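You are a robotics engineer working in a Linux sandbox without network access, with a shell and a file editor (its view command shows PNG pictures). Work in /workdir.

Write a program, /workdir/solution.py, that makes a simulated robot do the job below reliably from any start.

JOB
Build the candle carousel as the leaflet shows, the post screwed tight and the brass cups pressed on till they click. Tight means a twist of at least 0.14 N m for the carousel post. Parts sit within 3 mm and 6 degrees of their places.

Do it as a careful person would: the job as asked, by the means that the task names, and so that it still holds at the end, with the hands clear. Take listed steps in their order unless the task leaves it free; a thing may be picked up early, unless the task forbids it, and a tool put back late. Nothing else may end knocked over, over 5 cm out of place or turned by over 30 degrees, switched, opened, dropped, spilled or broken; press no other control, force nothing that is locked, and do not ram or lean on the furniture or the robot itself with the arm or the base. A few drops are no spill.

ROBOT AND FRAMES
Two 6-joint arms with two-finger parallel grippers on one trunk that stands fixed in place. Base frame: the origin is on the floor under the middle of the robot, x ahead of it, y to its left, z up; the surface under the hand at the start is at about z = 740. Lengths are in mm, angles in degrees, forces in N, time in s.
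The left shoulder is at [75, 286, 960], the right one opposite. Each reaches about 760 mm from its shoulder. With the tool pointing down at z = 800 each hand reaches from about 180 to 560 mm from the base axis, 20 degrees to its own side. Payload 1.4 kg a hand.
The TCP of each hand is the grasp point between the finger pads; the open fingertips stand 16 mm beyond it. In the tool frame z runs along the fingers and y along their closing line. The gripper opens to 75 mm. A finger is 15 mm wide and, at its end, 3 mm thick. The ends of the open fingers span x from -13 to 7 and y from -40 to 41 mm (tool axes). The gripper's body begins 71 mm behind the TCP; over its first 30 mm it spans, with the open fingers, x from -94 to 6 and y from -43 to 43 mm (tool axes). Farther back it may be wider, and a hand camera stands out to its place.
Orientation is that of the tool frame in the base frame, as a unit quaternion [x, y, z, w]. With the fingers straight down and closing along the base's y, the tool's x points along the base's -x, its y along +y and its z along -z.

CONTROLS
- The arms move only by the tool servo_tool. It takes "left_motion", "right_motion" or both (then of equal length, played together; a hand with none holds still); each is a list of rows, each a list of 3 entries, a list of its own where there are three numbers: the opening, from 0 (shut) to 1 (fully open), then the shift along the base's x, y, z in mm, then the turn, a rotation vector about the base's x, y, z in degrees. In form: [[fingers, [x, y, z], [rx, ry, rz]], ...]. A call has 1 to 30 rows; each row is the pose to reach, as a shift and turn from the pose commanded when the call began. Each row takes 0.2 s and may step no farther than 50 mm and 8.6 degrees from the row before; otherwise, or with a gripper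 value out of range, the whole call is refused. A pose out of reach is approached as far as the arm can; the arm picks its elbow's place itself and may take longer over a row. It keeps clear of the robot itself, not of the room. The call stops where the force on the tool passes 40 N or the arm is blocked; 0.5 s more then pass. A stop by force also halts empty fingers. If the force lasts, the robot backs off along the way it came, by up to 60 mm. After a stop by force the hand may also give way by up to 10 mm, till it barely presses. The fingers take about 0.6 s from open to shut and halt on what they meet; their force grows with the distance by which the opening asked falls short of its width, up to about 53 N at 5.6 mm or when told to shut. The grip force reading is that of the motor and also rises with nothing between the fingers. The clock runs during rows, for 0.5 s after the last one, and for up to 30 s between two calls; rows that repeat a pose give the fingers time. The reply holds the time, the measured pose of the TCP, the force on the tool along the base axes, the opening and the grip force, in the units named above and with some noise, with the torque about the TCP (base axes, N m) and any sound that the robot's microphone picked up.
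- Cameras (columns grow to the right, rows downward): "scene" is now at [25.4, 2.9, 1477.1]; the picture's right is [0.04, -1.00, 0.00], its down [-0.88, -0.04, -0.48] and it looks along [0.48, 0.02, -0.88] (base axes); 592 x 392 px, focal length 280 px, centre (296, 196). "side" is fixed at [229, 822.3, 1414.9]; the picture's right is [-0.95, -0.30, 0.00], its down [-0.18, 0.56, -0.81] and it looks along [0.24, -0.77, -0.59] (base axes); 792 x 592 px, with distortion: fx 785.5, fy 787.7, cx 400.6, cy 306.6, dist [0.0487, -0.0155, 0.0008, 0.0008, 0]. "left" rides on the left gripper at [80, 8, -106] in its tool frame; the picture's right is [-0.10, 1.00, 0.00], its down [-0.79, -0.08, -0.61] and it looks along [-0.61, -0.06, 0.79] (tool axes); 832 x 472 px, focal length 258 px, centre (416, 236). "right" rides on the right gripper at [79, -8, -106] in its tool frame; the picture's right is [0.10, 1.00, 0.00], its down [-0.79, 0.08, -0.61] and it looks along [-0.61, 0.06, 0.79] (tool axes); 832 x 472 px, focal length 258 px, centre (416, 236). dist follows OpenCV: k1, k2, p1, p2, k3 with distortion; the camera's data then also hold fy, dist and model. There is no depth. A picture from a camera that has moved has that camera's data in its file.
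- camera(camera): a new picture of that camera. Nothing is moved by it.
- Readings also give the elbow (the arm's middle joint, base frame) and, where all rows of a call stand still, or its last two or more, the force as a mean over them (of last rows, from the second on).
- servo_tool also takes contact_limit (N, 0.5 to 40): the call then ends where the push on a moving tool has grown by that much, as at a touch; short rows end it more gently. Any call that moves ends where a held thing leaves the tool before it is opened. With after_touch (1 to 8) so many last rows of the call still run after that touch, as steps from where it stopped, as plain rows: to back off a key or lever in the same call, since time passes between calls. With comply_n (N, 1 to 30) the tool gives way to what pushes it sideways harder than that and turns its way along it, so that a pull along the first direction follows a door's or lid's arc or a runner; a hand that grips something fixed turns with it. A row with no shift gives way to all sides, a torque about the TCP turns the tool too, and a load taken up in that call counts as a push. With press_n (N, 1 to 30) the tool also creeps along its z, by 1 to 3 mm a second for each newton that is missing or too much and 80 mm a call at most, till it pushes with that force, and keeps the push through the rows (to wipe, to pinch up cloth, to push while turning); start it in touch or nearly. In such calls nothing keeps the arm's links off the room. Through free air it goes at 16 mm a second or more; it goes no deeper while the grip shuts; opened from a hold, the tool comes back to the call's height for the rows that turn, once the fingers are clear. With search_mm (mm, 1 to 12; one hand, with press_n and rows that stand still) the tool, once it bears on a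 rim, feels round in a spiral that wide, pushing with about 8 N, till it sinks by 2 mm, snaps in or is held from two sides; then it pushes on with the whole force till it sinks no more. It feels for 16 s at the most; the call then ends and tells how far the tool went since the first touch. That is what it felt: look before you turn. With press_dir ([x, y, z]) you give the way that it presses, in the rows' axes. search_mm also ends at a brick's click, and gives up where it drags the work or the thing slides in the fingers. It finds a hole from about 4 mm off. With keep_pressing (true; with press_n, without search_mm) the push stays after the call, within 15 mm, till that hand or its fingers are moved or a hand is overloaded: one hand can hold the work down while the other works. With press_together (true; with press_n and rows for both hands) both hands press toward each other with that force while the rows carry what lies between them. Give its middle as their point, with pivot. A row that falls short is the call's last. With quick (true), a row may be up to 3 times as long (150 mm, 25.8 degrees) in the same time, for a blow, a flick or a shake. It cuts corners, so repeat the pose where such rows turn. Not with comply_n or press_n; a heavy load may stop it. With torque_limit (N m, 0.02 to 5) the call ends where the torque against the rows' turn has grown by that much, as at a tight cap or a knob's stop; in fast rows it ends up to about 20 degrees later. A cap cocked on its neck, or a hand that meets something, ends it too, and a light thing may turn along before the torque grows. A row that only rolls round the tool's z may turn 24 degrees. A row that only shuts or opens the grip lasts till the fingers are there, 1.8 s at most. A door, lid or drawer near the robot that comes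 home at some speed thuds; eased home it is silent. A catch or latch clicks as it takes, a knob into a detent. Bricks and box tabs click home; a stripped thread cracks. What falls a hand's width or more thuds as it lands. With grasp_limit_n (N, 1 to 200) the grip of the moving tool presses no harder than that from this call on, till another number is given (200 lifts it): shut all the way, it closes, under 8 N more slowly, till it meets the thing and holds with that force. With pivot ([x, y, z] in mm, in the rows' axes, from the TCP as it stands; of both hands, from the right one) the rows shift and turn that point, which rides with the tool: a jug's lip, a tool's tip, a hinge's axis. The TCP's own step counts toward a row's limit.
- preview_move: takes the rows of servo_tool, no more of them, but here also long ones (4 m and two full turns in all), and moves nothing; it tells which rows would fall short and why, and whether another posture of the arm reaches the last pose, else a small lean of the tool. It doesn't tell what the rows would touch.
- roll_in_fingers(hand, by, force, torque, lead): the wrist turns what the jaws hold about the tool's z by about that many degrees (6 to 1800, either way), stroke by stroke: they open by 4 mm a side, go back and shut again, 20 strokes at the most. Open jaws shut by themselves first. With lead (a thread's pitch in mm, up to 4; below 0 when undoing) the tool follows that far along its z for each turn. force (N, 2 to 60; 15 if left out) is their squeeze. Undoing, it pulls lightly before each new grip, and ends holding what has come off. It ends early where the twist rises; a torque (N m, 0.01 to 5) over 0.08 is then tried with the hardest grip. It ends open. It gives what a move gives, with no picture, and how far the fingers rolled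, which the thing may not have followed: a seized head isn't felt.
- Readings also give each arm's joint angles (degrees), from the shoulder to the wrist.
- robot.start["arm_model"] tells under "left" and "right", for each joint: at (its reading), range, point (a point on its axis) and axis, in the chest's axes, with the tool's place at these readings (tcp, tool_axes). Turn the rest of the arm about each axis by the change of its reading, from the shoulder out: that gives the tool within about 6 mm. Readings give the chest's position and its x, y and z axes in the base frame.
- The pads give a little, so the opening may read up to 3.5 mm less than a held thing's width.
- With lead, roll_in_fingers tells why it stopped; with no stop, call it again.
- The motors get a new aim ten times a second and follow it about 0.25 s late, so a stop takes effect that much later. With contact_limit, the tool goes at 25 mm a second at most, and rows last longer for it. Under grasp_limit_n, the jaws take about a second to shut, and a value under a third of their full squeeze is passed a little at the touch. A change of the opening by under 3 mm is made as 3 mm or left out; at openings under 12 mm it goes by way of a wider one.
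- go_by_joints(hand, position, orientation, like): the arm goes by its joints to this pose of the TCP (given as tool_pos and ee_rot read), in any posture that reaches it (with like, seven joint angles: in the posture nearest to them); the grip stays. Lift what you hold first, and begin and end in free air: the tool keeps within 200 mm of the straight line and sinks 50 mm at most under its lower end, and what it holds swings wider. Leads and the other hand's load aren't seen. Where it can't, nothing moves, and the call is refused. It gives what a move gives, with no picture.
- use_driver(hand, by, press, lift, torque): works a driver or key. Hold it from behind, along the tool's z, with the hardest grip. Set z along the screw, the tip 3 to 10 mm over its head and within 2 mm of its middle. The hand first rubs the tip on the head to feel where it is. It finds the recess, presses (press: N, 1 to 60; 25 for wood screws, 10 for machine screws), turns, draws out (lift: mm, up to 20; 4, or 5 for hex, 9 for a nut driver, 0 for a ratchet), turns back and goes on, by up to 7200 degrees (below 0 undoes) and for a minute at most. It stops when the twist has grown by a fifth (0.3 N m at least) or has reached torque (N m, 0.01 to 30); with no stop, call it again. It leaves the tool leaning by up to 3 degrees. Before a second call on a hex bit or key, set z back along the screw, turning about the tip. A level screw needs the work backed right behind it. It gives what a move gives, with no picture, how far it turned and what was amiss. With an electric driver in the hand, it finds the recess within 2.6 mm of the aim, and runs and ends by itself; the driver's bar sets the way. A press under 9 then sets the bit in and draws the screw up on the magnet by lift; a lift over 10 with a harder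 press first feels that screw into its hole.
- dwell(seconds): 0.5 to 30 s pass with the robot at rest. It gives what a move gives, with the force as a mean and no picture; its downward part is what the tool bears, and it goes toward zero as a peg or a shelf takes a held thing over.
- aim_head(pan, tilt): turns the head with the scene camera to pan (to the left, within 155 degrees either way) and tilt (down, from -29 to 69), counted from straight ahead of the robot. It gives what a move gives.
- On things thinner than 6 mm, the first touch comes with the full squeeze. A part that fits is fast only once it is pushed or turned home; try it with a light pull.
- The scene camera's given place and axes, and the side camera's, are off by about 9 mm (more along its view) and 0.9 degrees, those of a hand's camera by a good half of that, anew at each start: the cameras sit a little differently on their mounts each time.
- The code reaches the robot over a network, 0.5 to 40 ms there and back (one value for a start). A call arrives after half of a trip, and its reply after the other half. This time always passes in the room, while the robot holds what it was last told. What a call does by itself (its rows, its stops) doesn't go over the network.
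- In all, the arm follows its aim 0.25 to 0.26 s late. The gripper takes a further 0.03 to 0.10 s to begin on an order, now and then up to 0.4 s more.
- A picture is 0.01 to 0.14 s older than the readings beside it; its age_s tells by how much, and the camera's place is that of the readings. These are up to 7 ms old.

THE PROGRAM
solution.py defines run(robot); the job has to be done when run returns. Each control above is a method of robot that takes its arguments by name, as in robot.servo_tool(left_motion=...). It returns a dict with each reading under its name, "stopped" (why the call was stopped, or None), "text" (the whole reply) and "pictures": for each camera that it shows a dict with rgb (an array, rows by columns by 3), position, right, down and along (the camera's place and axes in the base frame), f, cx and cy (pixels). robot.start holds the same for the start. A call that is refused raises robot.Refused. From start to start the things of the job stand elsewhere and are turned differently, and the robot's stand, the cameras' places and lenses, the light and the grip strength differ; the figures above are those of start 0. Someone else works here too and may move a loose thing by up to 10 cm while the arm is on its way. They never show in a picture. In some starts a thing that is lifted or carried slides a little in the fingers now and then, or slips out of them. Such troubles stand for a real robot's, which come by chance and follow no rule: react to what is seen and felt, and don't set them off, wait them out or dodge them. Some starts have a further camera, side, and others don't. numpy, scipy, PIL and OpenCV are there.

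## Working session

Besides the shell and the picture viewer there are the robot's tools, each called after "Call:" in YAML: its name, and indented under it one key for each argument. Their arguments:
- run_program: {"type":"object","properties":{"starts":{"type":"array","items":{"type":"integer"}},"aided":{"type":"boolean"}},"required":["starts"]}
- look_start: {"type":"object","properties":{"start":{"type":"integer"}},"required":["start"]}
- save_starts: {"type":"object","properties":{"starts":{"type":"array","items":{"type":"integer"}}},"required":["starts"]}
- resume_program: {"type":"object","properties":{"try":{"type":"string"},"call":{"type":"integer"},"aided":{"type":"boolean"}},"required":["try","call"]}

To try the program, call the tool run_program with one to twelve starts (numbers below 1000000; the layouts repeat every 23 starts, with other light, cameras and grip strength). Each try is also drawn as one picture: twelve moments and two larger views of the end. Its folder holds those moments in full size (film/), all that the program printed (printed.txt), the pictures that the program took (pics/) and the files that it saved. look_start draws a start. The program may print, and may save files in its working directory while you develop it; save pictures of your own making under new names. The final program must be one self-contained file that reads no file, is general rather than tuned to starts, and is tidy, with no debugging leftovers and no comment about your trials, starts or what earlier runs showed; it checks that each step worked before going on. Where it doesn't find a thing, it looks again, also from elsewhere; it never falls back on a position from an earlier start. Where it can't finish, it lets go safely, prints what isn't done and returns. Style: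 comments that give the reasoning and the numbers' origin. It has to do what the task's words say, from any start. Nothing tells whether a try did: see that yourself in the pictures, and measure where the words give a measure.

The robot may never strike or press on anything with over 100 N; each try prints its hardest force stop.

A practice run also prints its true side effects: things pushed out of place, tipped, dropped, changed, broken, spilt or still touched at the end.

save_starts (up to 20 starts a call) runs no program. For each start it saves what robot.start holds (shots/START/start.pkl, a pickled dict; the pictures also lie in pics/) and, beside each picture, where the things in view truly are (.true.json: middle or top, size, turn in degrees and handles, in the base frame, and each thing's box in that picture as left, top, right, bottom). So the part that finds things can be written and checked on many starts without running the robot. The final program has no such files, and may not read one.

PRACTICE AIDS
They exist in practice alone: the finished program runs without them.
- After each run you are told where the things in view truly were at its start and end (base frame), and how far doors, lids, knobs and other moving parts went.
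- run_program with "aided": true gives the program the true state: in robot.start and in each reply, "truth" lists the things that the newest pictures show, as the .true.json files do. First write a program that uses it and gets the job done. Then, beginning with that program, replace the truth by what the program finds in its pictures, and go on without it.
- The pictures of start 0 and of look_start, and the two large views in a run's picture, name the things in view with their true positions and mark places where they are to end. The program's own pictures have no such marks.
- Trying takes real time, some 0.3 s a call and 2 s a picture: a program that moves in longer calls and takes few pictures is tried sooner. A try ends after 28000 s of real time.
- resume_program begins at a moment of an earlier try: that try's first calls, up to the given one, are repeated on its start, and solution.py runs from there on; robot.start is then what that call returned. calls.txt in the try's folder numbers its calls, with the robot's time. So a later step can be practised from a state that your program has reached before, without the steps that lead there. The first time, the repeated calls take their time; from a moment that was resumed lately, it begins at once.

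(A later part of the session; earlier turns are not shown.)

```bash
cd /workdir; sed -n 1,60p src/j_handle.py; cat src/i_bench.py
```

```text
# ---------------------------------------------------------------------------------------------
# Taking and putting
# ---------------------------------------------------------------------------------------------

def spun_like(kind, pose, other):
    """A round part's pose, turned about its own axis to match another."""
    return pose @ turn(heading((inv(pose) @ other)[:, 0]) * Z) if kind.round else pose


def rack_follows(part, low, high):
    """Whether the wood round a lifted part has kept its place in the picture, not on the table."""
    def wood(shot, view):
        seen = shot.hidden + shot.mask(part.shape, shot.tool @ part.held, 4) == 0
        layers = np.dstack([np.maximum(shot.colour("brown"), shot.colour("beech")), seen])
        return view.flat(layers, TABLE + 20, part.pose[:2, 3] - 60, (120, 120), 1)

    maps = np.array([wood(low, low), wood(high, low), wood(high, high)])
    follows, stays = (np.abs(maps[1:] - maps[0])[..., 0] * maps[..., 1].min(0)).sum((1, 2))
    return follows < 0.7 * stays


class Hands(Bench):
    def hover(self, arm, tool, wanted):
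        """The posture that far out from a tool pose, or as far as the arm has reach and room."""
        tools = np.array([lifted(tool, d) for d in np.arange(0, wanted + 1, 5.0)])
        postures, slack = arm.solve(tools)
        free = self.room().behind_fingers(arm, postures, arm.opening)
        good = (slack > 1) & (free > min(free[0], 8) - 3)
        return postures[max(np.argmin(np.r_[good, False]) - 1, 0)]

    def in_front(self, shot, part):
        """Where other parts hide a part in a picture."""
        def depths(other):
            return apply(inv(shot.eye) @ other.pose, other.shape.corners)[:, 2]

        nearer = depths(part).mean() - 15
        return sum((shot.mask(other.shape, other.pose, 3) for other in self.parts
                    if depths(other).max() > 20 and depths(other).mean() < nearer),
                   np.zeros_like(shot.hidden))

    def sight(self, shot, part, wide):
        """Updates a loose part's pose from a close picture; a `wide` search also finds it if it
        has been nudged or has tipped over."""
        kind, covered = part.kind, [self.in_front(shot, part)]

        def fit_from(start, spread, reaches):
            lean = 0.3 if kind.round and abs(start[2, 2]) > 0.98 else 4
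            return Fit([shot], part.showing, start, [spread, spread, 1.5, lean, lean, spread + 1],
                       reaches, covered=covered)

        fit = fit_from(part.pose, 3, (6, 4, 3, 2))
        if fit.count < 25:
            return  # it is hidden from here, so what was seen before has to do
        if fit.share < (0.9 if wide else 0.6):
            about = apply(part.pose, part.shape.middle)
            tipped = [kind.resting(up, heading(part.pose[:, 0]), about[:2])
                      for up, _ in kind.rests[:min(kind.usual, 2)]
                      if wide and angle_between(up, part.pose[2, :3]) > 20]


# ---------------------------------------------------------------------------------------------
# Looking over the table and moving about it
# ---------------------------------------------------------------------------------------------

# TCP, yaw and pitch from which the left camera sees its half of the table and the middle, each
# place from several sides. The right arm mirrors them.
TABLE_VIEWS = [((260, 380, 965), 0, -8), ((260, 170, 965), 0, -8), ((290, 20, 945), -70, 0),
               ((470, 100, 940), -25, 10), ((500, 330, 940), 0, 10), ((430, 400, 940), -80, 0),
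               ((380, 100, 940), 55, 0)]
PARKED = ((230, 430, 980), 25, 5)


def view_posture(arm, view):
    position, yaw, pitch = view
    pose = tool_pose(np.multiply(position, [1, arm.side, 1]), yaw * arm.side, pitch)
    return bent(inverse(arm.side, pose)[0])


def views_of(arm, point, count, height=935):
    """Postures, as unlike each other as can be, in which the camera sees a point well."""
    poses = []
    for yaw, pitch, roll, across, up in itertools.product(
            range(-120, 121, 20), (0, 15, 30), (-25, 0, 25), (-0.6, 0, 0.6), (0.25, 0.5)):
        pose = tool_pose([0, 0, height], yaw, pitch, roll)
        eye = pose @ arm.mount
        ray = unit(eye[:3, :3] @ [across, -up, 1])
        pose[:2, 3] = point[:2] - (eye[:3, 3] + ray * (TABLE + 20 - eye[2, 3]) / ray[2])[:2]
        if ray[2] < -0.6 and 270 < pose[0, 3] < 560 and pose[1, 3] * arm.side > -150:
            poses.append(pose)
    postures, slack = inverse(arm.side, np.reshape(poses, (-1, 4, 4)))
    postures, weight = postures[slack > 8], np.array([1, 1, 1, 1, 1, 0.4])
    if len(postures) <= count:
        return list(postures)
    chosen = [np.abs((postures - postures.mean(0)) * weight).sum(1).argmax()]
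    while len(chosen) < count:
        chosen.append(norm((postures[:, None] - postures[chosen]) * weight).min(1).argmax())
    return sorted(postures[chosen], key=lambda posture: -posture[5])


def cover(shot, shape, poses):
    """For each pose, how well a shape covers its colour in a picture, from -1 to 1."""
    def share(points):
        uv = shot.project(ride(poses, points))
        seen = sample(shot.hidden, uv) == 0
        return (shot.colour(shape.colour, uv) * seen).sum(1) / (seen.sum(1) + 1)

    return share(shape.core) - share(shape.halo)


def best_overlap(shot, shape, poses):
    return poses[cover(shot, shape, poses).argmax()]


def best_spin(shots, group, pose):
    """A group's pose, turned about its axis so that what it bears covers its colours. Of turns
    that look alike, the least is taken."""
    turns = np.arange(-180, 180, 2)
    poses = np.array([pose @ turn(a * Z) for a in turns])
    merit = sum(cover(shot, shape, poses @ at) for shot in shots for shape, at in group.others)
    return poses[(merit - np.abs(turns) / 180 * len(shots) / 2).argmax()]


def hang(arm, part):
    """How far the fingers, or the part in them, reach below the TCP."""
    lowest = apply(arm.pose @ part.held, part.shape.corners)[:, 2].min() if part else np.inf
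    return max(16, arm.pose[2, 3] - lowest)


ROTOR = ("hub", "vane")


class Bench:
    """The two arms, and what is known of the table."""

    def __init__(self, robot):
        self.arms = [Arm(robot, name) for name in ("left", "right")]
        self.base = shift([0, 0, TABLE])
        self.clutter, self.bare = np.zeros((0, 3)), None
        self.parts = []
        self.fallen = set()  # the kinds of which a part may have fallen
        self.busy = list(self.arms)  # those that are not parked

    def built(self, name=None):
        return [p for p in self.parts if p.seat and name in (None, p.kind.name)]

    def loose(self, name):
        return [p for p in self.parts if not p.seat and p.kind.name == name]

    def held(self):
        return [arm.load for arm in self.arms if arm.load]

    def free_seats(self, name):
        bearer, homes = FITS[name][:2]
        taken = [(part.seat.bearer, part.seat.number) for part in self.built(name)]
        return [Seat(self, name, b, k) for b in (self.built(bearer) if bearer else [None])
                for k in range(len(homes)) if (b, k) not in taken]

    def ways(self, name):
        return list(itertools.product(self.arms, GRASPS[name]))

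    def room(self, *without, rotor=False):
        without += tuple(self.held())
        return Room(self.clutter, self.base, [p for p in self.parts if p not in without], rotor)

    def on(self, bearer):
        return bearer.pose if bearer else self.base

    def set_base(self, pose):
        self.base = pose
        for part in sorted(self.built(), key=lambda part: list(KINDS).index(part.kind.name)):
            part.pose = self.on(part.seat.bearer) @ part.home

    def park(self, arm):
        if arm in self.busy:
            self.go(arm, view_posture(arm, PARKED), over=170)
            self.busy.remove(arm)
            arm.rest(always=True)

    def go(self, arm, posture, over=95):
        load = arm.load and apply(arm.load.held, arm.load.shape.skin[:150])
        stopped = arm.follow(route(arm, posture, self.room(), load, over))
        if stopped:
            raise Trouble(f"the {arm.name} arm was stopped on its way: {stopped}")
        arm.rest(always=norm(gap(arm.aim, arm.reading)[:2]) > 20)

    def travel(self, arm, posture, over=95):
        """Only one arm at a time is over the table, so they never meet."""
        for other in self.arms:
            if other is not arm:
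                self.park(other)
        if arm not in self.busy:
            self.busy.append(arm)
        self.go(arm, posture, over)

    def pictures(self, arm, postures):
        shots = []
        for posture in postures:
            lowest = TABLE + (229 if self.built("hub") else 170) + hang(arm, arm.load)
            # Up here the wrist trails its aim by some degrees, and the aim has to be in reach.
            self.travel(arm, np.minimum(raised(arm, posture, lowest)[-1], HIGHEST - 6), over=170)
            shot = arm.look()
            if arm.load:
                shot.hidden |= shot.mask(arm.load.shape, arm.pose @ arm.load.held, 12)
            shots.append(shot)
        return shots

    def overview(self, arm, round_):
        """One hand's pictures of the table, each round from somewhat different places."""
        aside = np.array([*polar(min(15 * round_, 45), 137 * round_), 0])
        return self.pictures(arm, [view_posture(arm, (position + aside, yaw, pitch))
                                   for position, yaw, pitch in TABLE_VIEWS])

    def first_look(self, round_):
        """Calibrates both arms and surveys the table."""
        shots = []
        for arm in self.arms:
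            arm.errors, arm.mounts = Arm.TYPICAL, []
            own = self.overview(arm, round_)
            find_mount(arm, own)
            shots += [arm.place(shot) for shot in own]
            shots += self.pictures(arm, views_of(arm, spot_base(shots)[:3, 3], 5 + round_ % 3))
        self.base = calibrate(self.arms, shots)
        self.survey(shots, round_)

    def overviews(self, round_):
        return [shot for arm in sorted(self.arms, key=lambda arm: arm not in self.busy)
                for shot in self.overview(arm, round_)]

    def look_again(self, round_):
        shots = self.overviews(round_)
        self.find_base(shots)
        self.survey(shots, round_)

    def survey(self, shots, round_):
        """Takes stock; if a part is missing, once more with pictures from elsewhere added."""
        self.take_stock(shots)
        if len(self.parts) < sum(kind.count for kind in KINDS.values()):
            self.take_stock(shots + self.overviews(round_ + 4))

    def group(self, bearer=None):
        """The base, or a part on it, with all that it bears; the rotor turns by itself.

        Of a vane only the bar counts, since the play of its slot moves the blade by millimetres.
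        """
        others = [(VANE.sunk(13, 27) if part.shape is VANE else part.showing,
                   inv(self.on(bearer)) @ part.pose) for part in self.built()
                  if (part.seat.bearer is bearer if bearer else part.kind.name not in ROTOR)]
        if bearer:
            return Group(SLOTTED_HUB if bearer.shape is HUB else bearer.shape, others)
        taken = [cup.seat.number for cup in self.built("cup")]
        return Group(BASE, others + [(PIN, shift([*pin, 20])) for k, pin in enumerate(PINS)
                                     if k not in taken])

    def find_base(self, shots):
        """Finds the base with all that is built on it, wherever it has been put."""
        spot = spot_base(shots)
        middle = spot[:3, 3] + 20 * Z
        shots = sorted((s for s in shots if s.sees(s.project([middle]))[0]),
                       key=lambda s: norm(s.eye[:3, 3] - middle))[:5]
        group = self.group()
        spot = Fit(shots, RIM, spot, [20, 20, 0.5, 0.1, 0.1, 0.1], (16, 11, 7, 5, 3)).pose
        fit = Fit(shots, group, best_spin(shots, group, spot @ turn(heading(self.base[:, 0]) * Z)),
                  [5, 5, 0.5, 0.1, 0.1, 4])
        # The pictures disagree by a pixel or two, and in some the rotor hides most of the base.
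        if all(Fit([shot], group, fit.pose, [3, 3, 3, 1, 1, 1], (4, 3, 2)).share < 0.4
               for shot in shots):
            raise Trouble("the base is not in sight")
        self.set_base(fit.pose)
        for hub in self.built("hub"):
            group = self.group(hub)
            start = (best_spin(shots, group, hub.pose) if group.others
                     else best_turn(shots, SLOTTED_HUB, hub.pose, 60))
            pose = Fit(shots, group, start, [1, 1, 1, 1, 1, 4]).pose
            hub.home = inv(hub.seat.bearer.pose) @ pose
            self.set_base(self.base)

    def take_stock(self, shots):
        """Finds all loose parts and everything that is in the way."""
        self.find_parts(Survey(shots))
        self.clutter, self.bare = map_clutter(shots, [(BASE, self.base)] + [
            (p.shape, p.pose) for p in self.parts if p not in self.held()])

    def find_parts(self, survey):
        for part in self.built():
            # Empty seats score under -0.3; a part in the rotor's shade may score as low as -0.1.
            bearer, least = part.seat.bearer, 0 if part.kind.name in ROTOR else -0.45
            if (bearer and not bearer.seat or survey.presence(part.shape, part.pose) < least
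                    or survey.askew(part.shape, part.pose) is not part.pose):
                print(f"a {part.kind.name} has left its seat")
                part.seat = None
                self.fallen.add(part.kind.name)
        old, self.parts = self.parts, self.built() + self.held()
        for name, kind in KINDS.items():
            missing = kind.count - sum(part.kind is kind for part in self.parts)
            found = survey.find(kind, self.base, [part.pose for part in self.built(name)],
                                [seat.pose for seat in self.free_seats(name)],
                                name in self.fallen) if missing else []
            for pose in found[:missing]:
                self.parts.append(Part(kind, pose))
                for other in old:
                    if other.kind is kind and overlap(kind, pose, other.pose):
                        self.parts[-1].failures = other.failures
            if kind.shape is CUP:
                self.count_snapped_cups()

    def count_snapped_cups(self):
        """A cup that has snapped on stays on, whatever went wrong afterwards. It must not pass
        for a loose one, since lifting it would lift the base."""
        for cup, seat in itertools.product(self.loose("cup"), self.free_seats("cup")):
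            if (sum(arm.snaps for arm in self.arms) > len(self.built("cup"))
                    and norm((cup.pose - seat.pose)[:3, 3]) < 8):
                cup.seat, cup.home, cup.pose = seat, seat.home, seat.pose
```

```bash
cd /workdir; cat src/h_plan.py
```

```text
# ---------------------------------------------------------------------------------------------
# Planning: which hand takes which part how, and where it is set down on the way if need be
# ---------------------------------------------------------------------------------------------

PAD = np.array([0.5, 0, 11.5])  # the middle of the pads' ends, 4.5 mm short of the tips
PUSH = {"cup": 28}  # N; the cups snap on at 13 to 28 N, all other parts slide in with less than 5
SPINS = np.array([turn(a * Z) for a in range(0, 360, 12)])


class Grasp:
    """`pose` is the tool in the part's frame, `width` what lies between the pads.

    `awkward` is what it costs to put the part into its seat this way. A `loose` grasp only
    serves to bring it nearer, and the part may turn in it. One that comes at a `skew` to the
    part's faces turns it by `squaring` (in the tool frame) as the fingers shut.
    """

    def __init__(self, at, orientation, pitch, width, slack, cost, awkward=0.0, loose=False,
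                 skew=0.0):
        square, self.pose = (shift(at) @ orientation @ tool_pose(np.zeros(3), yaw, pitch)
                             @ shift(-PAD) for yaw in (skew - wrap(skew, 90), skew))
        self.squaring = inv(square) @ self.pose
        self.width, self.opening, self.cost, self.loose = width, width + 2 * slack, cost, loose
        # Beyond a pitch of 20 the camera sees a seat too flatly to tell how far away it is, and
        # below -10 the part hides it.
        beyond = max(pitch - 20, -10 - pitch, 0)
        self.awkward = awkward + beyond / 5 + (beyond / 12) ** 2


def round_grasps(height, width, steepest=45, awkward=0.0):
    """Across the axis. Pitches beyond `steepest` only serve to turn a fallen part over."""
    pitches = [-45, -30, -15, 0, 10, 20, 30, 38, 45, 55, 63, 75, 90, 105, 125, 135, 150, 170, 195,
               215, -55, -38]
    return [Grasp(height * Z, np.eye(4), pitch, width, 7,
                  min(abs(pitch - 15) / 40, 1) + (abs(pitch) > steepest), awkward)
            for pitch in pitches]


def rolled_grasps(height, width, rolls):
    """For a round part that stands very far or very near: the higher up it is held and the more
    the hand is rolled, the farther the hand can lean before it meets the table. Rolls near 180
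    are for a part that stands on its head."""
    return [Grasp(height * Z, turn(roll * X), pitch, width, 7, 3 + abs(wrap(roll, 180)) / 24,
                  np.inf, True)
            for roll in rolls for pitch in (45, 50, -30)]


def lying_grasps(height, width, skews):
    """For a fallen part that lies far away or hemmed in: from above, askew to its axis."""
    return [Grasp(height * Z, turn(end * Y), pitch, width, 6 + abs(wrap(skew, 90)) / 6,
                  7 + abs(wrap(skew, 90)) / 16, np.inf, True, skew)
            for end in (-90, 90) for pitch in (-25, 0, 22, 42) for skew in skews]


def vane_grasps():
    """Grasps from the sides of the vane's length, each facing either way at several pitches.

    The first ones hold the bar by its sides with the camera over the tenon, and only they put
    it in. A far vane is only reached by a leaning hand, which has to take it as it can.
    """
    square = [(0, 0, (11, 0, 8.5), 10), (0, 180, (16, 0, 8.5), 10)] + [
        (side, yaw, at, width) for side, at, width in
        ((90, (20, -2, 6), 12), (180, (21, 0, 3.5), 10), (270, (20, 2, 6), 12)) for yaw in (0, 180)]
    grasps = [Grasp(at, turn(side * X) @ turn(yaw * Z), pitch, width, 5,
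                    (side > 90) + abs(pitch - 10) / 50, np.inf if side else yaw / 20)
              for side, yaw, at, width in square for pitch in (-35, -20, 0, 15, 26, 38)]
    loose = [(side, yaw, 0, (22, 0, 8), 11, (-20, 0, 15, 26))  # upright in the rack
             for side in (-13, 13) for yaw in (0, 180)]
    loose += [(side, yaw, skew, at, width, (-20, 0, 15, 26, 38, 44))  # as it lies, in three ways
              for sides, at, width in (((61, 71, 83, 95, 105), (22, -2, 6), 12),
                                       ((10, 22, 33, 58), (24, -1, 8), 13),
                                       ((170, 192, 212), (24, 0, 4), 11))
              for side in sides for yaw in (0, 180) for skew in (-32, -16, 0, 16, 32)]
    loose += [(81, yaw, 0, (0, -5, z), 9, (15, 26, 32, 38))  # on its side, by the tenon's ends
              for yaw, z in ((90, -8.8), (-90, -12))]
    loose += [(side, yaw, 0, (0, 0, -8.8), 9, (0,))  # the same upside down, to roll it over
              for side in (143, 149, 155, 161, 190) for yaw in (90, -90)]
    return grasps + [Grasp(at, turn(side * X) @ turn(yaw * Z), pitch, width, 5 + abs(skew) / 4,
                           3 + abs(pitch - 10) / 50 + abs(skew) / 16 + abs(wrap(side, 90)) / 20
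                           + (yaw % 180 > 0),
                           np.inf, True, skew)
                     for side, yaw, skew, at, width, pitches in loose for pitch in pitches]


# Trees are held by their widest tier, and by the top one to stand a fallen one up; the post by its
# neck. A candle is best held low: with a longer lever it turns in the fingers when its foot rubs
# on the cup.
GRASPS = {"post": round_grasps(90, 19.5) + lying_grasps(60, 17.5, (-30, 0, 30)),
          "tree": round_grasps(16.5, 28.5) + rolled_grasps(30, 23.4, (-12, 0, 12))
          + [Grasp(40.5 * Z, np.eye(4), pitch, 16, 8, 2, np.inf) for pitch in (-58, -54, 63, 67)]
          + lying_grasps(16, 28.5, (-25, 0, 25)) + lying_grasps(31, 23.4, (-25, 0, 25)),
          "cup": round_grasps(10, 24) + rolled_grasps(17, 24, (-24, -12, 12, 24))
          + lying_grasps(12, 24, (-90, -68, -22, 0, 22, 68, 90))
          + rolled_grasps(7, 24, (156, 168, 192, 204)),
          "candle": round_grasps(27, 14, 60) + round_grasps(45, 14, 60, 2.5)
          + lying_grasps(33, 14, (-44, -22, 0, 22, 44)),
          "hub": round_grasps(18, 56) + rolled_grasps(20, 56, (-12, 12))
          + lying_grasps(18, 56, (0,)),
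          "vane": vane_grasps()}


def way_out(tools):
    """The steepest way up on which open fingers stay beside what they have let go."""
    closing = tools[..., :3, 1]
    return unit(Z - closing * closing[..., 2:])


def lifted(tools, distance):
    tools = tools.copy()
    tools[..., :3, 3] += distance * way_out(tools)
    return tools


def stance_costs(arm, tools, grasp, room, push=0):
    """How cramped each tool pose is, by the joints' stops and by things nearby; inf if too much."""
    cost = np.full(len(tools), np.inf)
    postures, slack = arm.solve(tools)
    above, slack_above = arm.solve(lifted(tools, 35))
    slack = np.minimum(slack, slack_above + 2)
    k = np.flatnonzero(slack > 3)
    if len(k):
        # Fingertips have to come close to what is under them, but to nothing beside them. The
        # lower one of a rolled hand may brush the table as it opens, and so may a loose grasp.
        free = room.clearance(arm, np.array([postures[k], above[k]]), grasp.opening,
                              tips_rise=11).min(0)
        under = room.around(tools[k], finger_balls(grasp.opening),
                            5 * np.abs(tools[k, 2:3, 1]) + 5 * grasp.loose)
        cramped = 4 * ramp(free, 16, 3) ** 2 + 5 * ramp(free, 7, 3) + 5 * (under < 0.8)
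        strained = 1.5 * ramp(slack[k], 14, 3) ** 2 + np.abs(postures[k, 5]) / 400
        if push:  # pushing takes an aim far beyond the hand, which must not be in the robot
            aims = postures[k] + arm.spring(-push * Z, tools[k, None, :3, 3], postures[k])
            balls = hand_balls(grasp.width)
            spare = (from_platform(ride(forward(arm.side, aims), balls)) - balls[:, 3]).min(-1)
            strained += 12 * ramp(spare, 5, -15)
            strained += 3 * ramp(postures[k, 2], 56, 36)  # a stretched arm jams parts in seats
        cost[k] = np.where((free > 3) & (under > -2.2), cramped + strained, np.inf)
    return cost


def stances(ways, kind, poses, room, push=0):
    """For each pose of a part and each way (arm, grasp): the best stance's cost and tool pose."""
    spins = SPINS if kind.round else SPINS[:1]
    poses, costs, best = np.reshape(poses, (-1, 1, 4, 4)) @ spins, [], []
    for arm, grasp in ways:
        tools = poses @ grasp.pose
        cost = np.full(tools.shape[:2], np.inf)
        # The closing line's slope: a rolling part is taken squarely, a loose grasp nearly so.
        slope = 0.45 if grasp.loose else 0.12 if kind.round else 1
        downward = (tools[..., 2, 2] < -0.2) & (np.abs(tools[..., 2, 1]) < slope)
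        if downward.any():
            cost[downward] = stance_costs(arm, tools[downward], grasp, room, push)
        costs.append(cost.min(1) + grasp.cost / 2)
        best.append(tools[np.arange(len(poses)), cost.argmin(1)])
    return np.stack(costs, axis=1), np.stack(best, axis=1)


def resting_places(part, room, bare):
    """Poses on free spots of the table in which the part can be let go.

    Returns them, the risk of each, and for each the index of the pose in which it comes to rest.
    """
    kind = part.kind
    spots = box(range(220, 600, 20), range(-400, 401, 20), [TABLE + 20])
    cells = tuple(np.int32((spots[:, :2] - CORNER) / CELL).T)
    free = np.minimum(room.from_things(spots, 99),
                      CELL * ndimage.distance_transform_edt(bare)[cells])
    # Roomy spots that both arms reach are best; they are taken well apart.
    merit = np.where(free > 28, np.minimum(free, 80) - norm(spots[:, :2] - [340, 0]) / 10, -np.inf)
    places = [apply(part.pose, kind.shape.middle)[:2]]
    while len(places) < (14 if kind.round else 24) and np.isfinite(merit.max()):
        places.append(spots[merit.argmax(), :2])
        merit[norm(spots[:, :2] - places[-1]) < 45] = -np.inf
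    # Each entry: which way is up, at what height, the risk, and the entry that it settles into.
    if kind.round:
        releases = [(Z, 0, 0, 0)]
        if tilt(part.pose) > 20:
            releases += [(kind.rests[1][0], 0, 1, 1), (leaning(kind.rocks), 0, 0.5, 0)]
        if tilt(part.pose) > 135:
            releases += [(leaning(90 + kind.rocks), 0, 1.5, 1), (-Z, 0, 0.5, 4)]
    else:
        releases = [(BLADE_FLAT, 0, 0, 0), (TIPS_FLAT, 0, 0.3, 0), (ON_SIDE, 0, 0, 2)]
        if part.pose[2, 2] > 0.95:
            releases.append((NEARLY_UPRIGHT, 0, 2, 0))
        elif part.pose[2, 1] > 0.1:
            releases += [(TIPS_ON_SIDE, 0, 1, 2), (UPSIDE_DOWN, 0, 0, 4)]
    poses, risks, settles, firsts = [], [], [], []
    for up, height, risk, into in releases:
        firsts.append(len(poses))
        own = [kind.resting(up, yaw, place, height) for place in places
               for yaw in ([0] if abs(up[2]) == 1 else range(0, 360, 20))]
        poses, risks = poses + own, risks + [risk] * len(own)
        alike = len(own) // len(places) if releases[into][0] is Z else 1
        settles += [firsts[into] + k // alike for k in range(len(own))]
    poses, settles = np.array(poses), np.array(settles)
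    points = ride(poses, kind.shape.core)
    free = np.minimum(room.from_things(points, 30), norm(points[..., :2] - room.base[:2]) - 100)
    free = free.min(1) - 3
    cells = np.clip(np.int32((points[..., :2] - CORNER) / CELL), 0, np.subtract(GRID, 1))
    good = (free > 8) & bare[cells[..., 0], cells[..., 1]].all(1)
    good &= good[settles]
    return poses[good], (risks + ramp(free, 20, 8))[good], (np.cumsum(good) - 1)[settles[good]]


def worth_trying(ways, part, room, loose_too):
    """Indices of ways to plan with: of the many loose grasps only the easiest few."""
    firm = [k for k, (_, grasp) in enumerate(ways) if not grasp.loose]
    if not loose_too:
        return firm
    ease = stances(ways, part.kind, [part.pose], room)[0][0] + part.failures
    return firm + [k for k in ease.argsort() if ways[k][1].loose and np.isfinite(ease[k])][:40]


class Leg:
    """One carry: an arm takes the part with `grasp` at tool pose `take` and lets go at `put`."""

    EFFORT = 2.0  # a further carry is worth this much in stance costs

    def __init__(self, bench, part, seats, via_table=False, direct=True):
        """The first carry of the cheapest chain from the part's pose to any of the seats; without
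        seats, a carry to some other place."""
        kind, held, ways = part.kind, part in bench.held(), bench.ways(part.kind.name)
        room, later = bench.room(part), bench.room(part, rotor=not kind.round)
        tried = [part.choice] * held + worth_trying(ways, part, room, via_table and not held)
        ways, failures = [ways[k] for k in tried], part.failures[tried]
        places, risks, settles = [], 0, []
        if via_table:
            places, risks, settles = resting_places(part, later, bench.bare)
        poses = [part.pose, *(seat.pose for seat in seats), *places]
        first_place = 1 + len(seats)

        def everywhere(ways, failures):
            costs, tools = map(np.concatenate, zip(
                stances(ways, kind, poses[:1], room),
                stances(ways, kind, poses[1:first_place], room, PUSH.get(kind.name, 5)),
                stances(ways, kind, places, later)))
            costs[:first_place] += failures
            costs[1:first_place] += [grasp.awkward for _, grasp in ways]
            return costs, tools

        costs, tools = everywhere(ways, failures)
        if bench.built("vane"):  # the rotor may turn, so reaching under it is a risk
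            costs[0] += 6 * np.isinf(stances(ways, kind, poses[:1], later)[0][0])
        to_go = np.r_[np.inf, np.zeros(len(seats)), np.full(len(places), np.inf)]
        for _ in range(3 * via_table):
            onward = costs[first_place:] + (costs + to_go[:, None]).min(0) + self.EFFORT
            to_go[first_place:] = onward.min(1)[settles] + risks
        to_go[1:first_place] = 0 if direct else np.inf
        if via_table and not seats:
            to_go[1:] = risks + 20 * (norm(places[:, :2, 3] - part.pose[:2, 3]) < 80)
        best = 0 if held else (costs[0] + (costs + to_go[:, None]).min(0)).argmin()
        self.part, self.choice, (self.arm, self.grasp) = part, tried[best], ways[best]
        costs, tools = costs[:, best], tools[:, best]
        if held:
            # It goes on as it now lies in the fingers; any place is better than none.
            actual = copy.copy(self.grasp)
            actual.pose, actual.loose = inv(part.held), kind.round and actual.loose
            new_costs, new_tools = (v[:, 0] for v in everywhere([(self.arm, actual)], failures[0]))
            tools = np.where(np.isfinite(new_costs)[:, None, None], new_tools, tools)
            costs = np.r_[0, np.minimum(new_costs, costs + 60)[1:]]
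            to_go[first_place:] = np.minimum(to_go[first_place:], 50)
            # After a failure chance has a say, so that the same goal isn't tried for ever.
            to_go += failures[0] * np.random.default_rng(int(failures[0])).random(len(to_go))
        goal = (costs + to_go).argmin()
        self.cost = costs[0] + costs[goal] + to_go[goal] + self.EFFORT
        self.take, self.put, self.goal = tools[0], tools[goal], poses[goal]
        self.held = part.held if held else inv(self.grasp.pose)
        self.seat = seats[goal - 1] if 0 < goal < first_place else None
        self.rest = places[settles[goal - first_place]] if goal >= first_place else self.goal


def raised(arm, posture, height, slant=(0, 0)):
    """Postures that take the TCP up to a height: in a line as far as the arm reaches, then on
    by turning the shoulder."""
    pose = arm.tool(posture)
    steps = [shift([*np.multiply(slant, min(dz, 90 / max(norm(slant), 0.9))), dz]) @ pose
             for dz in np.arange(0, max(height - pose[2, 3], 0) + 10, 10)]
    postures, slack = arm.solve(np.array(steps))
    postures = np.vstack([posture, postures[1:][np.minimum.accumulate(slack[1:]) > 2]])
    while arm.tool(postures[-1])[2, 3] < height - 5 and postures[-1, 1] > -40:
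        higher = np.minimum(postures[-1] + [0, -2, 0, 2, 0, 0], HIGHEST - 2)
        postures = np.vstack([postures, higher])
    return postures


def best_slant(arm, posture, room, load):
    """How far to go aside for each mm up, so that the hand comes out from among things."""
    def tightest(slant):
        free = room.clearance(arm, raised(arm, posture, 980, slant), arm.opening, load)
        return (free - np.minimum(free[0] + np.arange(len(free)) - 2.5, 12)).min()

    if tightest((0, 0)) > 0:
        return 0, 0
    return max((polar(aside, angle) for aside in (0, 0.2, 0.45, 0.9, 1.8)
                for angle in range(0, 360, 30)),
               key=lambda slant: min(tightest(slant), 1) - norm(slant))


def route(arm, goal, room, load=None, over=95):
    """A way through the joints to a posture: up, across and down, no higher than it has to be.

    Far moves keep `over` mm above the table: 95 clears any loose part, wherever it has been put.
    """
    start = arm.posture
    hang = 16 if load is None else max(16, arm.pose[2, 3] - apply(arm.pose, load)[:, 2].min())
    far = norm(gap(arm.tool(goal), arm.pose)[:3]) > 40 or np.abs(goal - start).max() > 15
    lowest = TABLE + over + hang if far else 0
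    heights = [lowest, *range(int(max(lowest, 850)) + 25, 1100, 25)]
    detours = [np.zeros(6)] + [np.array([swerve, -20 * pull, 25 * pull, -5 * pull, 0, 0])
                               for pull in (1, 0, 2) for swerve in (0, -20, 20) if pull or swerve]
    ends = room.clearance(arm, np.array([start, goal]), arm.opening, load).min()
    out, back = (best_slant(arm, posture, room, load) for posture in (start, goal))
    best = (-np.inf, None)
    for detour, height in itertools.product(detours, heights):
        up, down = raised(arm, start, height, out), raised(arm, goal, height, back)[::-1]
        via = np.clip((up[-1] + down[0]) / 2 + detour, LOWEST + 2, HIGHEST - 2)
        across = densify(np.array([up[-1], via, down[0]]), 1.0)
        path = densify(np.vstack([up, across, down]), 1.0)
        if arm.tool(across)[:, 2, 3].min() < lowest - 15:
            continue
        free = room.clearance(arm, path, arm.opening, load).min()
        if free > min(ends - 2.5, 15) and room.clearance(
                arm, across, arm.opening, load).min() > (15 if far else ends - 2.5):
            return path
        best = max(best, (free, path), key=lambda option: option[0])
    if best[0] < min(ends - 3, 5):
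        raise Trouble(f"no clear way for the {arm.name} arm")
    return best[1]
```

```bash
cd /workdir; cat src/g_world.py src/d_arm.py
```

```text
# ---------------------------------------------------------------------------------------------
# What stands on the table, and how much room it leaves
# ---------------------------------------------------------------------------------------------

def map_clutter(shots, known):
    """Points on everything that is neither table nor part, and the cells of bare table.

    A cube is empty if pictures show bare table behind it, and nothing floats. Pixels that show
    known parts say nothing either way.
    """
    sums = np.zeros((len(LEVELS), *GRID, 4), np.float32)
    for shot in shots:
        seen = (1 - shot.hidden) * (sum(shot.mask(shape, pose, 4) for shape, pose in known) == 0)
        wood = np.maximum(shot.colour("brown"), shot.colour("beech"))
        layers = np.dstack([seen, shot.colour("table") * seen, wood * seen,
                            shot.colour("metal") * seen]).astype(np.float32)
        for k, level in enumerate(LEVELS):
            sums[k] += shot.flat(layers, TABLE + level, CORNER, GRID, CELL)
    seen, table, wood, metal = np.moveaxis(sums, -1, 0)
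    solid = table < 0.3 + 0.1 * seen
    top = np.zeros(GRID, np.uint8)
    bare = ndimage.binary_opening(~solid[0], np.ones((5, 5)))
    cv2.fillConvexPoly(top, cv2.convexHull(np.argwhere(bare)[:, ::-1].astype(np.int32)), 1)
    top = ndimage.binary_erosion(top, iterations=3, border_value=1)
    solid[0] = ndimage.binary_opening(solid[0] & top & (seen[0] > 0.9), np.ones((2, 2)))
    cells = np.argwhere(solid[0])
    feet = np.c_[CORNER + CELL * cells, np.full(len(cells), TABLE + 3)]
    apart = np.full(GRID, np.inf)  # from the nearest known part
    apart[tuple(cells.T)] = np.min([shape.distance(apply(inv(pose), feet))
                                    for shape, pose in known], axis=0)
    solid[0] &= apart >= 3
    heights = np.cumprod(solid, axis=0).sum(0) * CELL + CELL * solid[0]
    blobs, count = ndimage.label(solid[0])
    for blob in (blobs == k + 1 for k in range(count)):
        if blob.sum() < 40 and metal[0][blob].sum() > 0.5 * seen[0][blob].sum():
            heights[blob] = 92  # the tab of a wick, which is too thin to be carved
        elif blob.sum() < 40 and apart[blob].min() < 18:
            heights[blob] = 0  # a part's shadow
        elif blob.sum() < 1000 and wood[0][blob].sum() > 0.5 * seen[0][blob].sum():
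            heights[blob] = np.minimum(heights[blob], 21)  # the racks are 20 mm high
        elif blob.sum() > 1000:
            # A leaflet hides the table behind it. It leans back by 25 to 30 degrees.
            slope = 2.2 * CELL * np.cumsum(blob, axis=0)
            heights[blob] = np.where(heights > LEVELS[-1] + CELL, np.minimum(slope, 230),
                                     np.minimum(heights, slope + 20))[blob]
    # A steel tin's wall mirrors the table, so only its grey mouth shows: 54 mm wide, 36 mm up.
    rim, disc = int(36 / CELL), np.hypot(*np.mgrid[-4:5, -4:5]) < 4.5
    tins = ndimage.binary_opening(solid[rim] & top & (metal[rim] > 0.25 * seen[rim] + 0.2), disc)
    blobs = ndimage.label(tins)[0]
    tins = ndimage.binary_dilation(tins & (np.bincount(blobs.ravel())[blobs] < 500), iterations=2)
    heights[tins] = np.maximum(heights[tins], 42)
    columns = heights[..., None] > np.arange(0, 240, CELL)
    shell = np.argwhere(columns & ~ndimage.binary_erosion(columns, border_value=1))
    return shell * CELL + [*CORNER, TABLE], top & ~solid[0] & ~tins


def ball_grid(xs, ys, zs, radius):
    return np.c_[box(xs, ys, zs), np.full(len(xs) * len(ys) * len(zs), float(radius))]


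def finger_balls(width):
    """Balls (x, y, z, radius) that fill the fingers, in the tool frame."""
    rows = [(14.4, 5, -2.6, 3, 1.6), (10, 4, -7, 3, 2.2), (4, 3.5, -12, 3, 2.8),
            (-3, 3, -16, 3, 3.4), (-12, 2.5, -21, 4, 4.4), (-24, 0, -24, 3, 7),
            (-40, -3, -33, 3, 10)]
    return np.vstack([ball_grid(np.linspace(near, far, count), [s * (width / 2 + r)], [z], r)
                      for z, near, far, count, r in rows for s in (-1, 1)])


def hand_balls(width):
    """The same for the rest of the hand: sliders, body, motor, wrist and camera."""
    slider = width / 2 + 17
    return np.vstack([
        ball_grid([-58, -40, -22, -3], [-slider, -slider / 3, slider / 3, slider], [-64], 11),
        ball_grid(np.linspace(-81, -7, 5), np.linspace(-36, 36, 5), [-86], 16),
        [[-44, 0, -118, 34], [-74, 0, -108, 24], [*WRIST, 48]],
        [[88, 0, -114, 24], [50, 0, -122, 24], [12, 0, -122, 24]]])


# The corners of the gripper's body, which are lowest when the hand leans back. In such postures
# they meet the table up to 12 mm sooner than the calibration tells.
KEEL = ball_grid([-94], [-43, 43], [-71], 10)
# Balls on the forearm and on the link after it, whose motor stands out by 100 mm.
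FOREARM = ball_grid([65, 125, 185, 245], [0], [58], 48)
KNUCKLE = np.r_[ball_grid([35], [0], [10], 48), ball_grid([60, 86], [-12, 12], [48, 78], 29)]


# For each kind: what bears it, its homes there, the height above its home at which it meets
# the rim, the height below which it is surely in, and how much farther from the camera it seems
# to be in the fingers than it is. The post's home is where its thread takes.
FITS = {"post": (None, [shift(25.5 * Z)], 8.5, 2, 0),
        "tree": (None, [shift([*hole, 12.5]) for hole in HOLES], 7, 3, -0.3),
        "cup": (None, [shift([*pin, 20]) for pin in PINS], 6.3, 3.6, -1.35),
        "candle": ("cup", [shift(12 * Z)], 12.4, 7, 1.3),
        "hub": ("post", [shift(125.5 * Z)], 19.5, 12, 0.7),
        "vane": ("hub", [slot @ shift([19.5, 0, 31]) for slot in SLOTS], 13, 7.5, -1.6)}
DROOP = turn(2.8 * Y)  # a vane that is let go hangs in the play of its slot


class Seat:
    """A place for a part: `home` is its pose on the part that bears it, or else on the base."""

    def __init__(self, bench, name, bearer, number):
        self.bench, self.bearer, self.number = bench, bearer, number
        _, homes, self.depth, self.inside, self.bias = FITS[name]
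        self.home, self.spins = homes[number], name == "vane"
        self.hides = {"tree": 7.5, "candle": 12.4, "vane": 13}.get(name, -1)

    @property
    def pose(self):
        return self.bench.on(self.bearer) @ self.home


class Part:
    """A thing on the table. Once it is built in, it has a `seat`, and `home` is its pose on
    what bears it. `held` is its pose in the tool frame while it is carried."""

    def __init__(self, kind, pose):
        self.kind, self.shape, self.pose = kind, kind.shape, pose
        self.seat = self.home = self.held = self.gripped = self.hung = self.choice = None
        self.failures = np.zeros(2 * len(GRASPS[kind.name]))  # by arm and grasp

    @property
    def in_rack(self):
        return self.kind.in_rack(self.pose)

    @property
    def showing(self):
        """Its shape without what is hidden in its seat or rack."""
        return self.shape.sunk(self.seat.hides) if self.seat else self.kind.showing(self.pose)


def from_platform(points):
    beyond = np.abs(points - [0, 0, PLATFORM[1] - 30]) - [PLATFORM[0], 430, 30]
    return norm(np.maximum(beyond, 0))


class Room:
    """Tells how far an arm keeps from everything, as things stand now."""

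    AMPLE = 18.0  # more clearance than this isn't worth telling apart

    def __init__(self, clutter, base, parts, rotor=False):
        """With `rotor`, all the space under the finished rotor counts as taken."""
        self.base = base[:3, 3]
        self.drum = (116, 197) if rotor else (100, 20)  # radius and height
        self.tree = cKDTree(np.vstack([clutter, [self.base]]
                                      + [apply(part.pose, part.shape.skin) for part in parts]),
                            balanced_tree=False)

    def from_things(self, points, reach):
        """Distances from everything but the table itself."""
        base = np.stack([norm(points[..., :2] - self.base[:2]), points[..., 2] - TABLE],
                        axis=-1) - self.drum
        return np.minimum.reduce([self.tree.query(points, distance_upper_bound=reach)[0],
                                  from_platform(points), norm(np.maximum(base, 0))])

    def around(self, poses, balls, rise=0.0):
        """For each pose, the clearance of balls that ride on it, after lifting them by `rise`."""
        points = ride(poses, balls)
        points[..., 2] += rise
        room = np.minimum(points[..., 2] - TABLE - balls[:, 3], self.AMPLE).min(-1)
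        for radius in np.unique(balls[:, 3]):
            room = np.minimum(room, self.from_things(points[..., balls[:, 3] == radius, :],
                                                     radius + self.AMPLE).min(-1) - radius)
        return room

    def behind_fingers(self, arm, postures, width):
        """For each posture, the clearance of the arm and of the hand without its fingers."""
        links = arm.links(postures)
        return np.min([self.around(links[..., 6, :, :], hand_balls(width)),
                       self.around(links[..., 2, :, :], FOREARM),
                       self.around(links[..., 3, :, :], KNUCKLE),
                       (ride(links[..., 6, :, :], KEEL)[..., 2] - KEEL[:, 3]).min(-1) - TABLE],
                      axis=0)

    def clearance(self, arm, postures, width, load=None, tips_rise=0.0):
        """The same with the fingers. `load` is points on a held part, in the tool frame."""
        tools, balls = arm.tool(postures), finger_balls(width)
        rooms = [self.behind_fingers(arm, postures, width),
                 self.around(tools, balls, tips_rise * ramp(balls[:, 2], -20, 0))]
        if load is not None:
            rooms.append(self.around(tools, np.c_[load, np.full(len(load), 2.0)]))
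        return np.min(rooms, axis=0)


# ---------------------------------------------------------------------------------------------
# Arms. Link lengths and joint ranges are those of robot.start["arm_model"]; a posture is the
# six joints that move. `side` is 1 for the left arm and -1 for the right.
# ---------------------------------------------------------------------------------------------

LINKS = np.array([[60, 0, 960], [20, 0, 0], [0, 0, 264.05], [245.05, 0, 60], [74, 0, 0],
                  [0, 0, 0]])
WRIST = np.array([-44.05, 0, -166.3])  # where the last two axes cross, in the tool frame
FLANGE = shift([166.3, 0, -44.05]) @ turn(90 * Y)
# The elbow is straight at 13.8. Under about 31 the hand drifts by centimetres that the readings
# don't show, so it is kept above that.
LOWEST = np.array([-148, -88, 32, -88, 2, -118.0])
HIGHEST = np.array([173, 118, 175, 88, 178, 118.0])
STIFFNESS = np.array([1.4, 1.4, 1.4, 0.175, 0.175, 0.175])  # N m per degree, from pushing
# Front edge (x) and top (z) of the slab that bears the arms, and the 10 mm the robot keeps from it.
PLATFORM = np.array([170.0, 900.0])


def joint_axes(side):
    return np.array([-side * Z, Y, Y, Y, side * Z, -side * X])


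@cache
def joint_terms(side):
    """A joint's pose on the link before it is terms[0] + sin * terms[1] + (1 - cos) * terms[2]."""
    cross = np.pad(np.cross(np.eye(3), joint_axes(side)[:, None]), ((0, 0), (0, 1), (0, 1)))
    return np.array([shift(link) for link in LINKS]), cross, cross @ cross


def link_poses(side, postures):
    """The poses of the six links and of the tool, for one posture or an array of them."""
    angles = np.radians(np.subtract(postures, [0, 0, 90, 0, 90, 0]))[..., None, None]
    terms = joint_terms(side)
    steps = terms[0] + np.sin(angles) * terms[1] + (1 - np.cos(angles)) * terms[2]
    poses = list(itertools.accumulate([shift(300 * side * Y), *np.moveaxis(steps, -3, 0), FLANGE],
                                      np.matmul))
    return np.stack(poses[1:], axis=-3)


def forward(side, postures):
    return link_poses(side, postures)[..., 6, :, :]


def joint_room(postures):
    return np.minimum(postures - LOWEST, HIGHEST - postures).min(-1)


def inverse(side, poses):
    """The elbow-up posture for each tool pose, and the degrees left to the nearest joint stop."""
    upper, lower = LINKS[2, 2], norm(LINKS[3])
    bend = np.arctan2(LINKS[3, 2], LINKS[3, 0])
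    wrist = poses[..., :3, :3] @ WRIST + poses[..., :3, 3] - LINKS[0] - 300 * side * Y
    bearing = np.arctan2(wrist[..., 1], wrist[..., 0])
    cos, sin = np.cos(bearing), np.sin(bearing)
    ahead = cos[..., None] * poses[..., 0, :3] + sin[..., None] * poses[..., 1, :3]
    across = cos[..., None] * poses[..., 1, :3] - sin[..., None] * poses[..., 0, :3]
    dip = np.arctan2(-poses[..., 2, 2], ahead[..., 2])
    out = norm(wrist[..., :2]) - LINKS[1, 0] - LINKS[4, 0] * np.cos(dip)
    up = wrist[..., 2] + LINKS[4, 0] * np.sin(dip)
    elbow = np.arccos(np.clip((out**2 + up**2 - upper**2 - lower**2) / (2 * upper * lower), -1, 1))
    shoulder = np.arctan2(out, up) - np.arctan2(np.sin(elbow), upper / lower + np.cos(elbow))
    postures = np.degrees(np.stack([
        -side * bearing, shoulder, elbow + bend, dip - shoulder - elbow - bend + np.pi / 2,
        np.pi / 2 + side * np.arcsin(np.clip(across[..., 2], -1, 1)),
        -side * np.arctan2(across[..., 0], across[..., 1])], axis=-1))
    return postures, joint_room(postures)


def bent(posture):
    """Draws a stretched arm in by a few mm, so that its elbow stays safe when it sags."""
    return posture + max(LOWEST[2] + 7 - posture[2], 0) * np.array([0, -0.5, 1, -0.5, 0, 0])


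def gravity_torques(side, postures):
    """N m on each joint, from rough masses (kg) at the middles of the links and in the hand."""
    links = link_poses(side, postures)
    at = links[..., :6, :2, 3]
    centres = np.concatenate([(at[..., 1:4, :] + at[..., 2:5, :]) / 2, np.array(
        [[-44, 0, -146, 1], [-36, 0, -91, 1]]) @ links[..., 6, :2, :].swapaxes(-1, -2)], axis=-2)
    borne = np.triu(np.ones((6, 5)), -1) * [1.4, 1.0, 0.45, 0.4, 0.75]  # by each joint
    levers = 9.81e-3 * (borne @ centres - borne.sum(1)[:, None] * at)
    axes = (links[..., :6, :2, :3] * joint_axes(side)[:, None]).sum(-1)
    return axes[..., 1] * levers[..., 0] - axes[..., 0] * levers[..., 1]


def densify(postures, step):
    return np.vstack([np.linspace(a, b, int(np.abs(b - a).max() / step) + 2)[:-1]
                      for a, b in zip(postures, postures[1:])] + [postures[-1]])


def straight(start, goal, point=(0, 0, 0)):
    """Poses along the way on which a point of the tool goes straight; the start is left out."""
    step = gap(goal, start, point)
    count = int(max(norm(step[:3]) / 10, norm(step[3:]) / 4)) + 1
    return np.array([twist(step * k / count, apply(start, point)) @ start
                     for k in range(1, count + 1)])


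def camera_pose(picture):
    pose = shift(picture["position"])
    u, _, v = np.linalg.svd(np.c_[picture["right"], picture["down"], picture["along"]])
    pose[:3, :3] = u @ v
    return pose


class Arm:
    """One arm. Poses are true poses unless they are called readings or aims; postures are
    always as the motors count them."""

    # What separates the readings from the truth: six joint offsets, each joint's sag in degrees
    # per N m, and a twist of the arm's foot. Means and sigmas, from calibrating a dozen arms.
    TYPICAL = np.array([0, 0.5, -0.5, 0, 0, 0, 0, 0.03, 0.03, 0.4, 0.6, 0, 0, 0, 0, 0, -1.2, 0])
    DOUBT = np.array([0.6, 1, 1, 2.5, 2.5, 2.5, 0.01, 0.03, 0.05, 0.25, 0.3, 0.01,
                      12, 6, 6, 0.3, 0.4, 0.01])

    def __init__(self, robot, name):
        self.robot, self.name = robot, name
        self.side = 1 if name == "left" else -1
        self.shoulder = LINKS[0] + 300 * self.side * Y
        self.errors = self.TYPICAL
        self.opening = 75.0
        self.load, self.load_width = None, 0.0  # the part in the fingers
        self.snaps = 0
        self.adrift = False  # after a stop, the pose that is now commanded is only roughly known
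        self.note(robot.start)
        self.aim = self.reading
        self.given_mount = inv(self.reading) @ camera_pose(robot.start["pictures"][name])
        self.mount, self.mounts = self.given_mount, []

    def note(self, reply):
        self.reply = reply
        self.reading = shift(reply[self.name + "_tool_pos"])
        self.reading[:3, :3] = Rotation.from_quat(reply[self.name + "_ee_rot"]).as_matrix()
        self.width = reply[self.name + "_gripper_width"]
        self.force = np.array(reply[self.name + "_contact_force"])
        self.snaps += bool(re.search(r"^heard.*(snap|click)", reply["text"], re.MULTILINE))

    def joint_errors(self, postures):
        return self.errors[:6] + self.errors[6:12] * gravity_torques(self.side, postures)

    def links(self, postures):
        return (twist(self.errors[12:], self.shoulder)
                @ link_poses(self.side, postures + self.joint_errors(postures)))

    def tool(self, postures):
        return self.links(postures)[..., 6, :, :]

    def true(self, readings):
        return self.tool(inverse(self.side, readings)[0])

    def solve(self, poses):
        """Postures for tool poses, and the degrees that each leaves to the nearest joint stop."""
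        joints = inverse(self.side, inv(twist(self.errors[12:], self.shoulder)) @ poses)[0]
        postures = joints - self.joint_errors(joints - self.errors[:6])
        return postures, joint_room(postures)

    @property
    def pose(self):
        return self.true(self.reading)

    @property
    def posture(self):
        return inverse(self.side, self.reading)[0]

    @property
    def lead(self):
        """How far each joint's aim is ahead of it."""
        return inverse(self.side, self.aim)[0] - self.posture

    def look(self):
        picture = self.robot.camera(camera=self.name)["pictures"][self.name]
        if len(self.mounts) < 7:  # one rounded reading is 0.4 mm off, the median of seven isn't
            self.mounts.append(gap(inv(self.reading) @ camera_pose(picture), self.given_mount))
        self.reading = camera_pose(picture) @ inv(self.given_mount)
        shot = Shot(picture, np.eye(4))
        shot.arm, shot.reading, shot.width = self, self.reading, self.width
        return self.place(shot)

    def place(self, shot):
        """Gives one of this arm's pictures its pose and its blind area, by the calibration."""
        shot.tool = self.true(shot.reading)
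        shot.eye = shot.tool @ self.mount
        shot.hidden = shot.mask(gripper(shot.width), shot.tool, 2)
        return shot

    def send(self, aims, **options):
        """Commands rows of poses as the motors read them; returns why it stopped, if it did."""
        for first in range(0, len(aims), 30):
            batch = aims[first:first + 30]
            rows = [[self.opening / 75, *gap(aim, self.aim).reshape(2, 3).tolist()]
                    for aim in batch]
            self.note(self.robot.servo_tool(**{self.name + "_motion": rows}, **options))
            stopped = self.reply["stopped"]
            short = re.search(r"out of reach.*?row (\d+).*?short by ([\d.]+)", self.reply["text"])
            if stopped:
                self.aim, self.adrift = self.reading, True
            elif short:  # the command got part of the way to that row, and its lead remains
                before, row = [self.aim, *batch][int(short[1]) - 1:][:2]
                step = gap(row, before)
                step *= ramp(float(short[2]), norm(step[:3]) + 0.1, 0)
                self.aim, self.adrift = twist(step, before[:3, 3]) @ before, True
                stopped = "out of reach"
            else:
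                self.aim = batch[-1]
            if self.load and self.width < max(self.load_width - 7, self.load_width / 3):
                lost, self.load = self.load, None
                raise Trouble(f"a {lost.kind.name} slipped out of the {self.name} hand")
            if stopped:
                return stopped
        return None

    def rest(self, always=False):
        """To be called in free air, where the commanded pose is close to the reading."""
        if self.adrift or always:
            self.aim, self.adrift = self.reading, False

    def follow(self, postures, pace=1.0, **options):
        """Goes through postures at that share of the top speed, easing in and out so that the
        soft joints don't swing on."""
        postures = np.clip(postures, LOWEST + [0.5, 0.5, -5, 0.5, 0.5, 0.5], HIGHEST - 0.5)
        fine = densify(np.vstack([inverse(self.side, self.aim)[0], postures]), 0.5)
        poses = forward(self.side, fine)
        length = np.r_[0, np.cumsum(np.maximum.reduce([
            norm(np.diff(poses[:, :3, 3], axis=0)) / 42,
            norm(rotvec(poses[1:] @ inv(poses[:-1]))) / 8,
            np.abs(np.diff(fine, axis=0))[:, :4].max(1) / 6]))]
        for count in itertools.count(1):
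            k = np.arange(1, count + 1)
            done = np.cumsum(np.minimum.reduce([np.full(count, pace), 0.35 * k, 0.2 * k[::-1]]))
            if done[-1] >= length[-1]:
                break
        rows = [np.interp(done / done[-1] * length[-1], length, joint) for joint in fine.T]
        return self.send(forward(self.side, np.column_stack(rows)), **options)

    def move(self, goal, pace=0.4, **options):
        """Straight to a pose. The lead that the joints have now makes up for their sag."""
        return self.follow(self.solve(straight(self.pose, goal))[0] + self.lead, pace, **options)

    def lean(self, *offsets, rows=3, **options):
        """Shifts the aim through offsets from where it is now. In free air the hand follows to
        within a mm or two; against something fixed the arm is a spring of about 0.7 N/mm."""
        corners = np.vstack([np.zeros(3), *offsets]) @ self.pose[:3, :3] @ self.reading[:3, :3].T
        return self.send([shift(step) @ self.aim for a, b in zip(corners, corners[1:])
                          for step in np.linspace(a, b, rows + 1)[1:]], **options)

    def settle(self, goal, within, tries=3):
        """Moves the aim by what is missing till the hand is there."""
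        for _ in range(tries):
            miss = goal[:3, 3] - self.pose[:3, 3]
            if (np.abs(miss) < within).all() or self.lean(np.clip(0.8 * miss, -5, 5), rows=2):
                return

    def spring(self, force, point, postures):
        """The leads with which the joints make a force at a point, and no other."""
        links = self.links(postures)[..., :6, :3, :]
        axes = (links[..., :3] * joint_axes(self.side)[:, None]).sum(-1)
        return np.cross(axes, point - links[..., 3]) @ force / 1000 / STIFFNESS

    def relax(self, lead):
        """Stops pushing: `lead` is what it was in free air."""
        self.follow([self.posture + lead], 0.3)

    def grip(self, opening, force=200):
        self.opening = opening
        if opening:
            self.load = None
        self.send([self.aim] * 2, grasp_limit_n=force)
```

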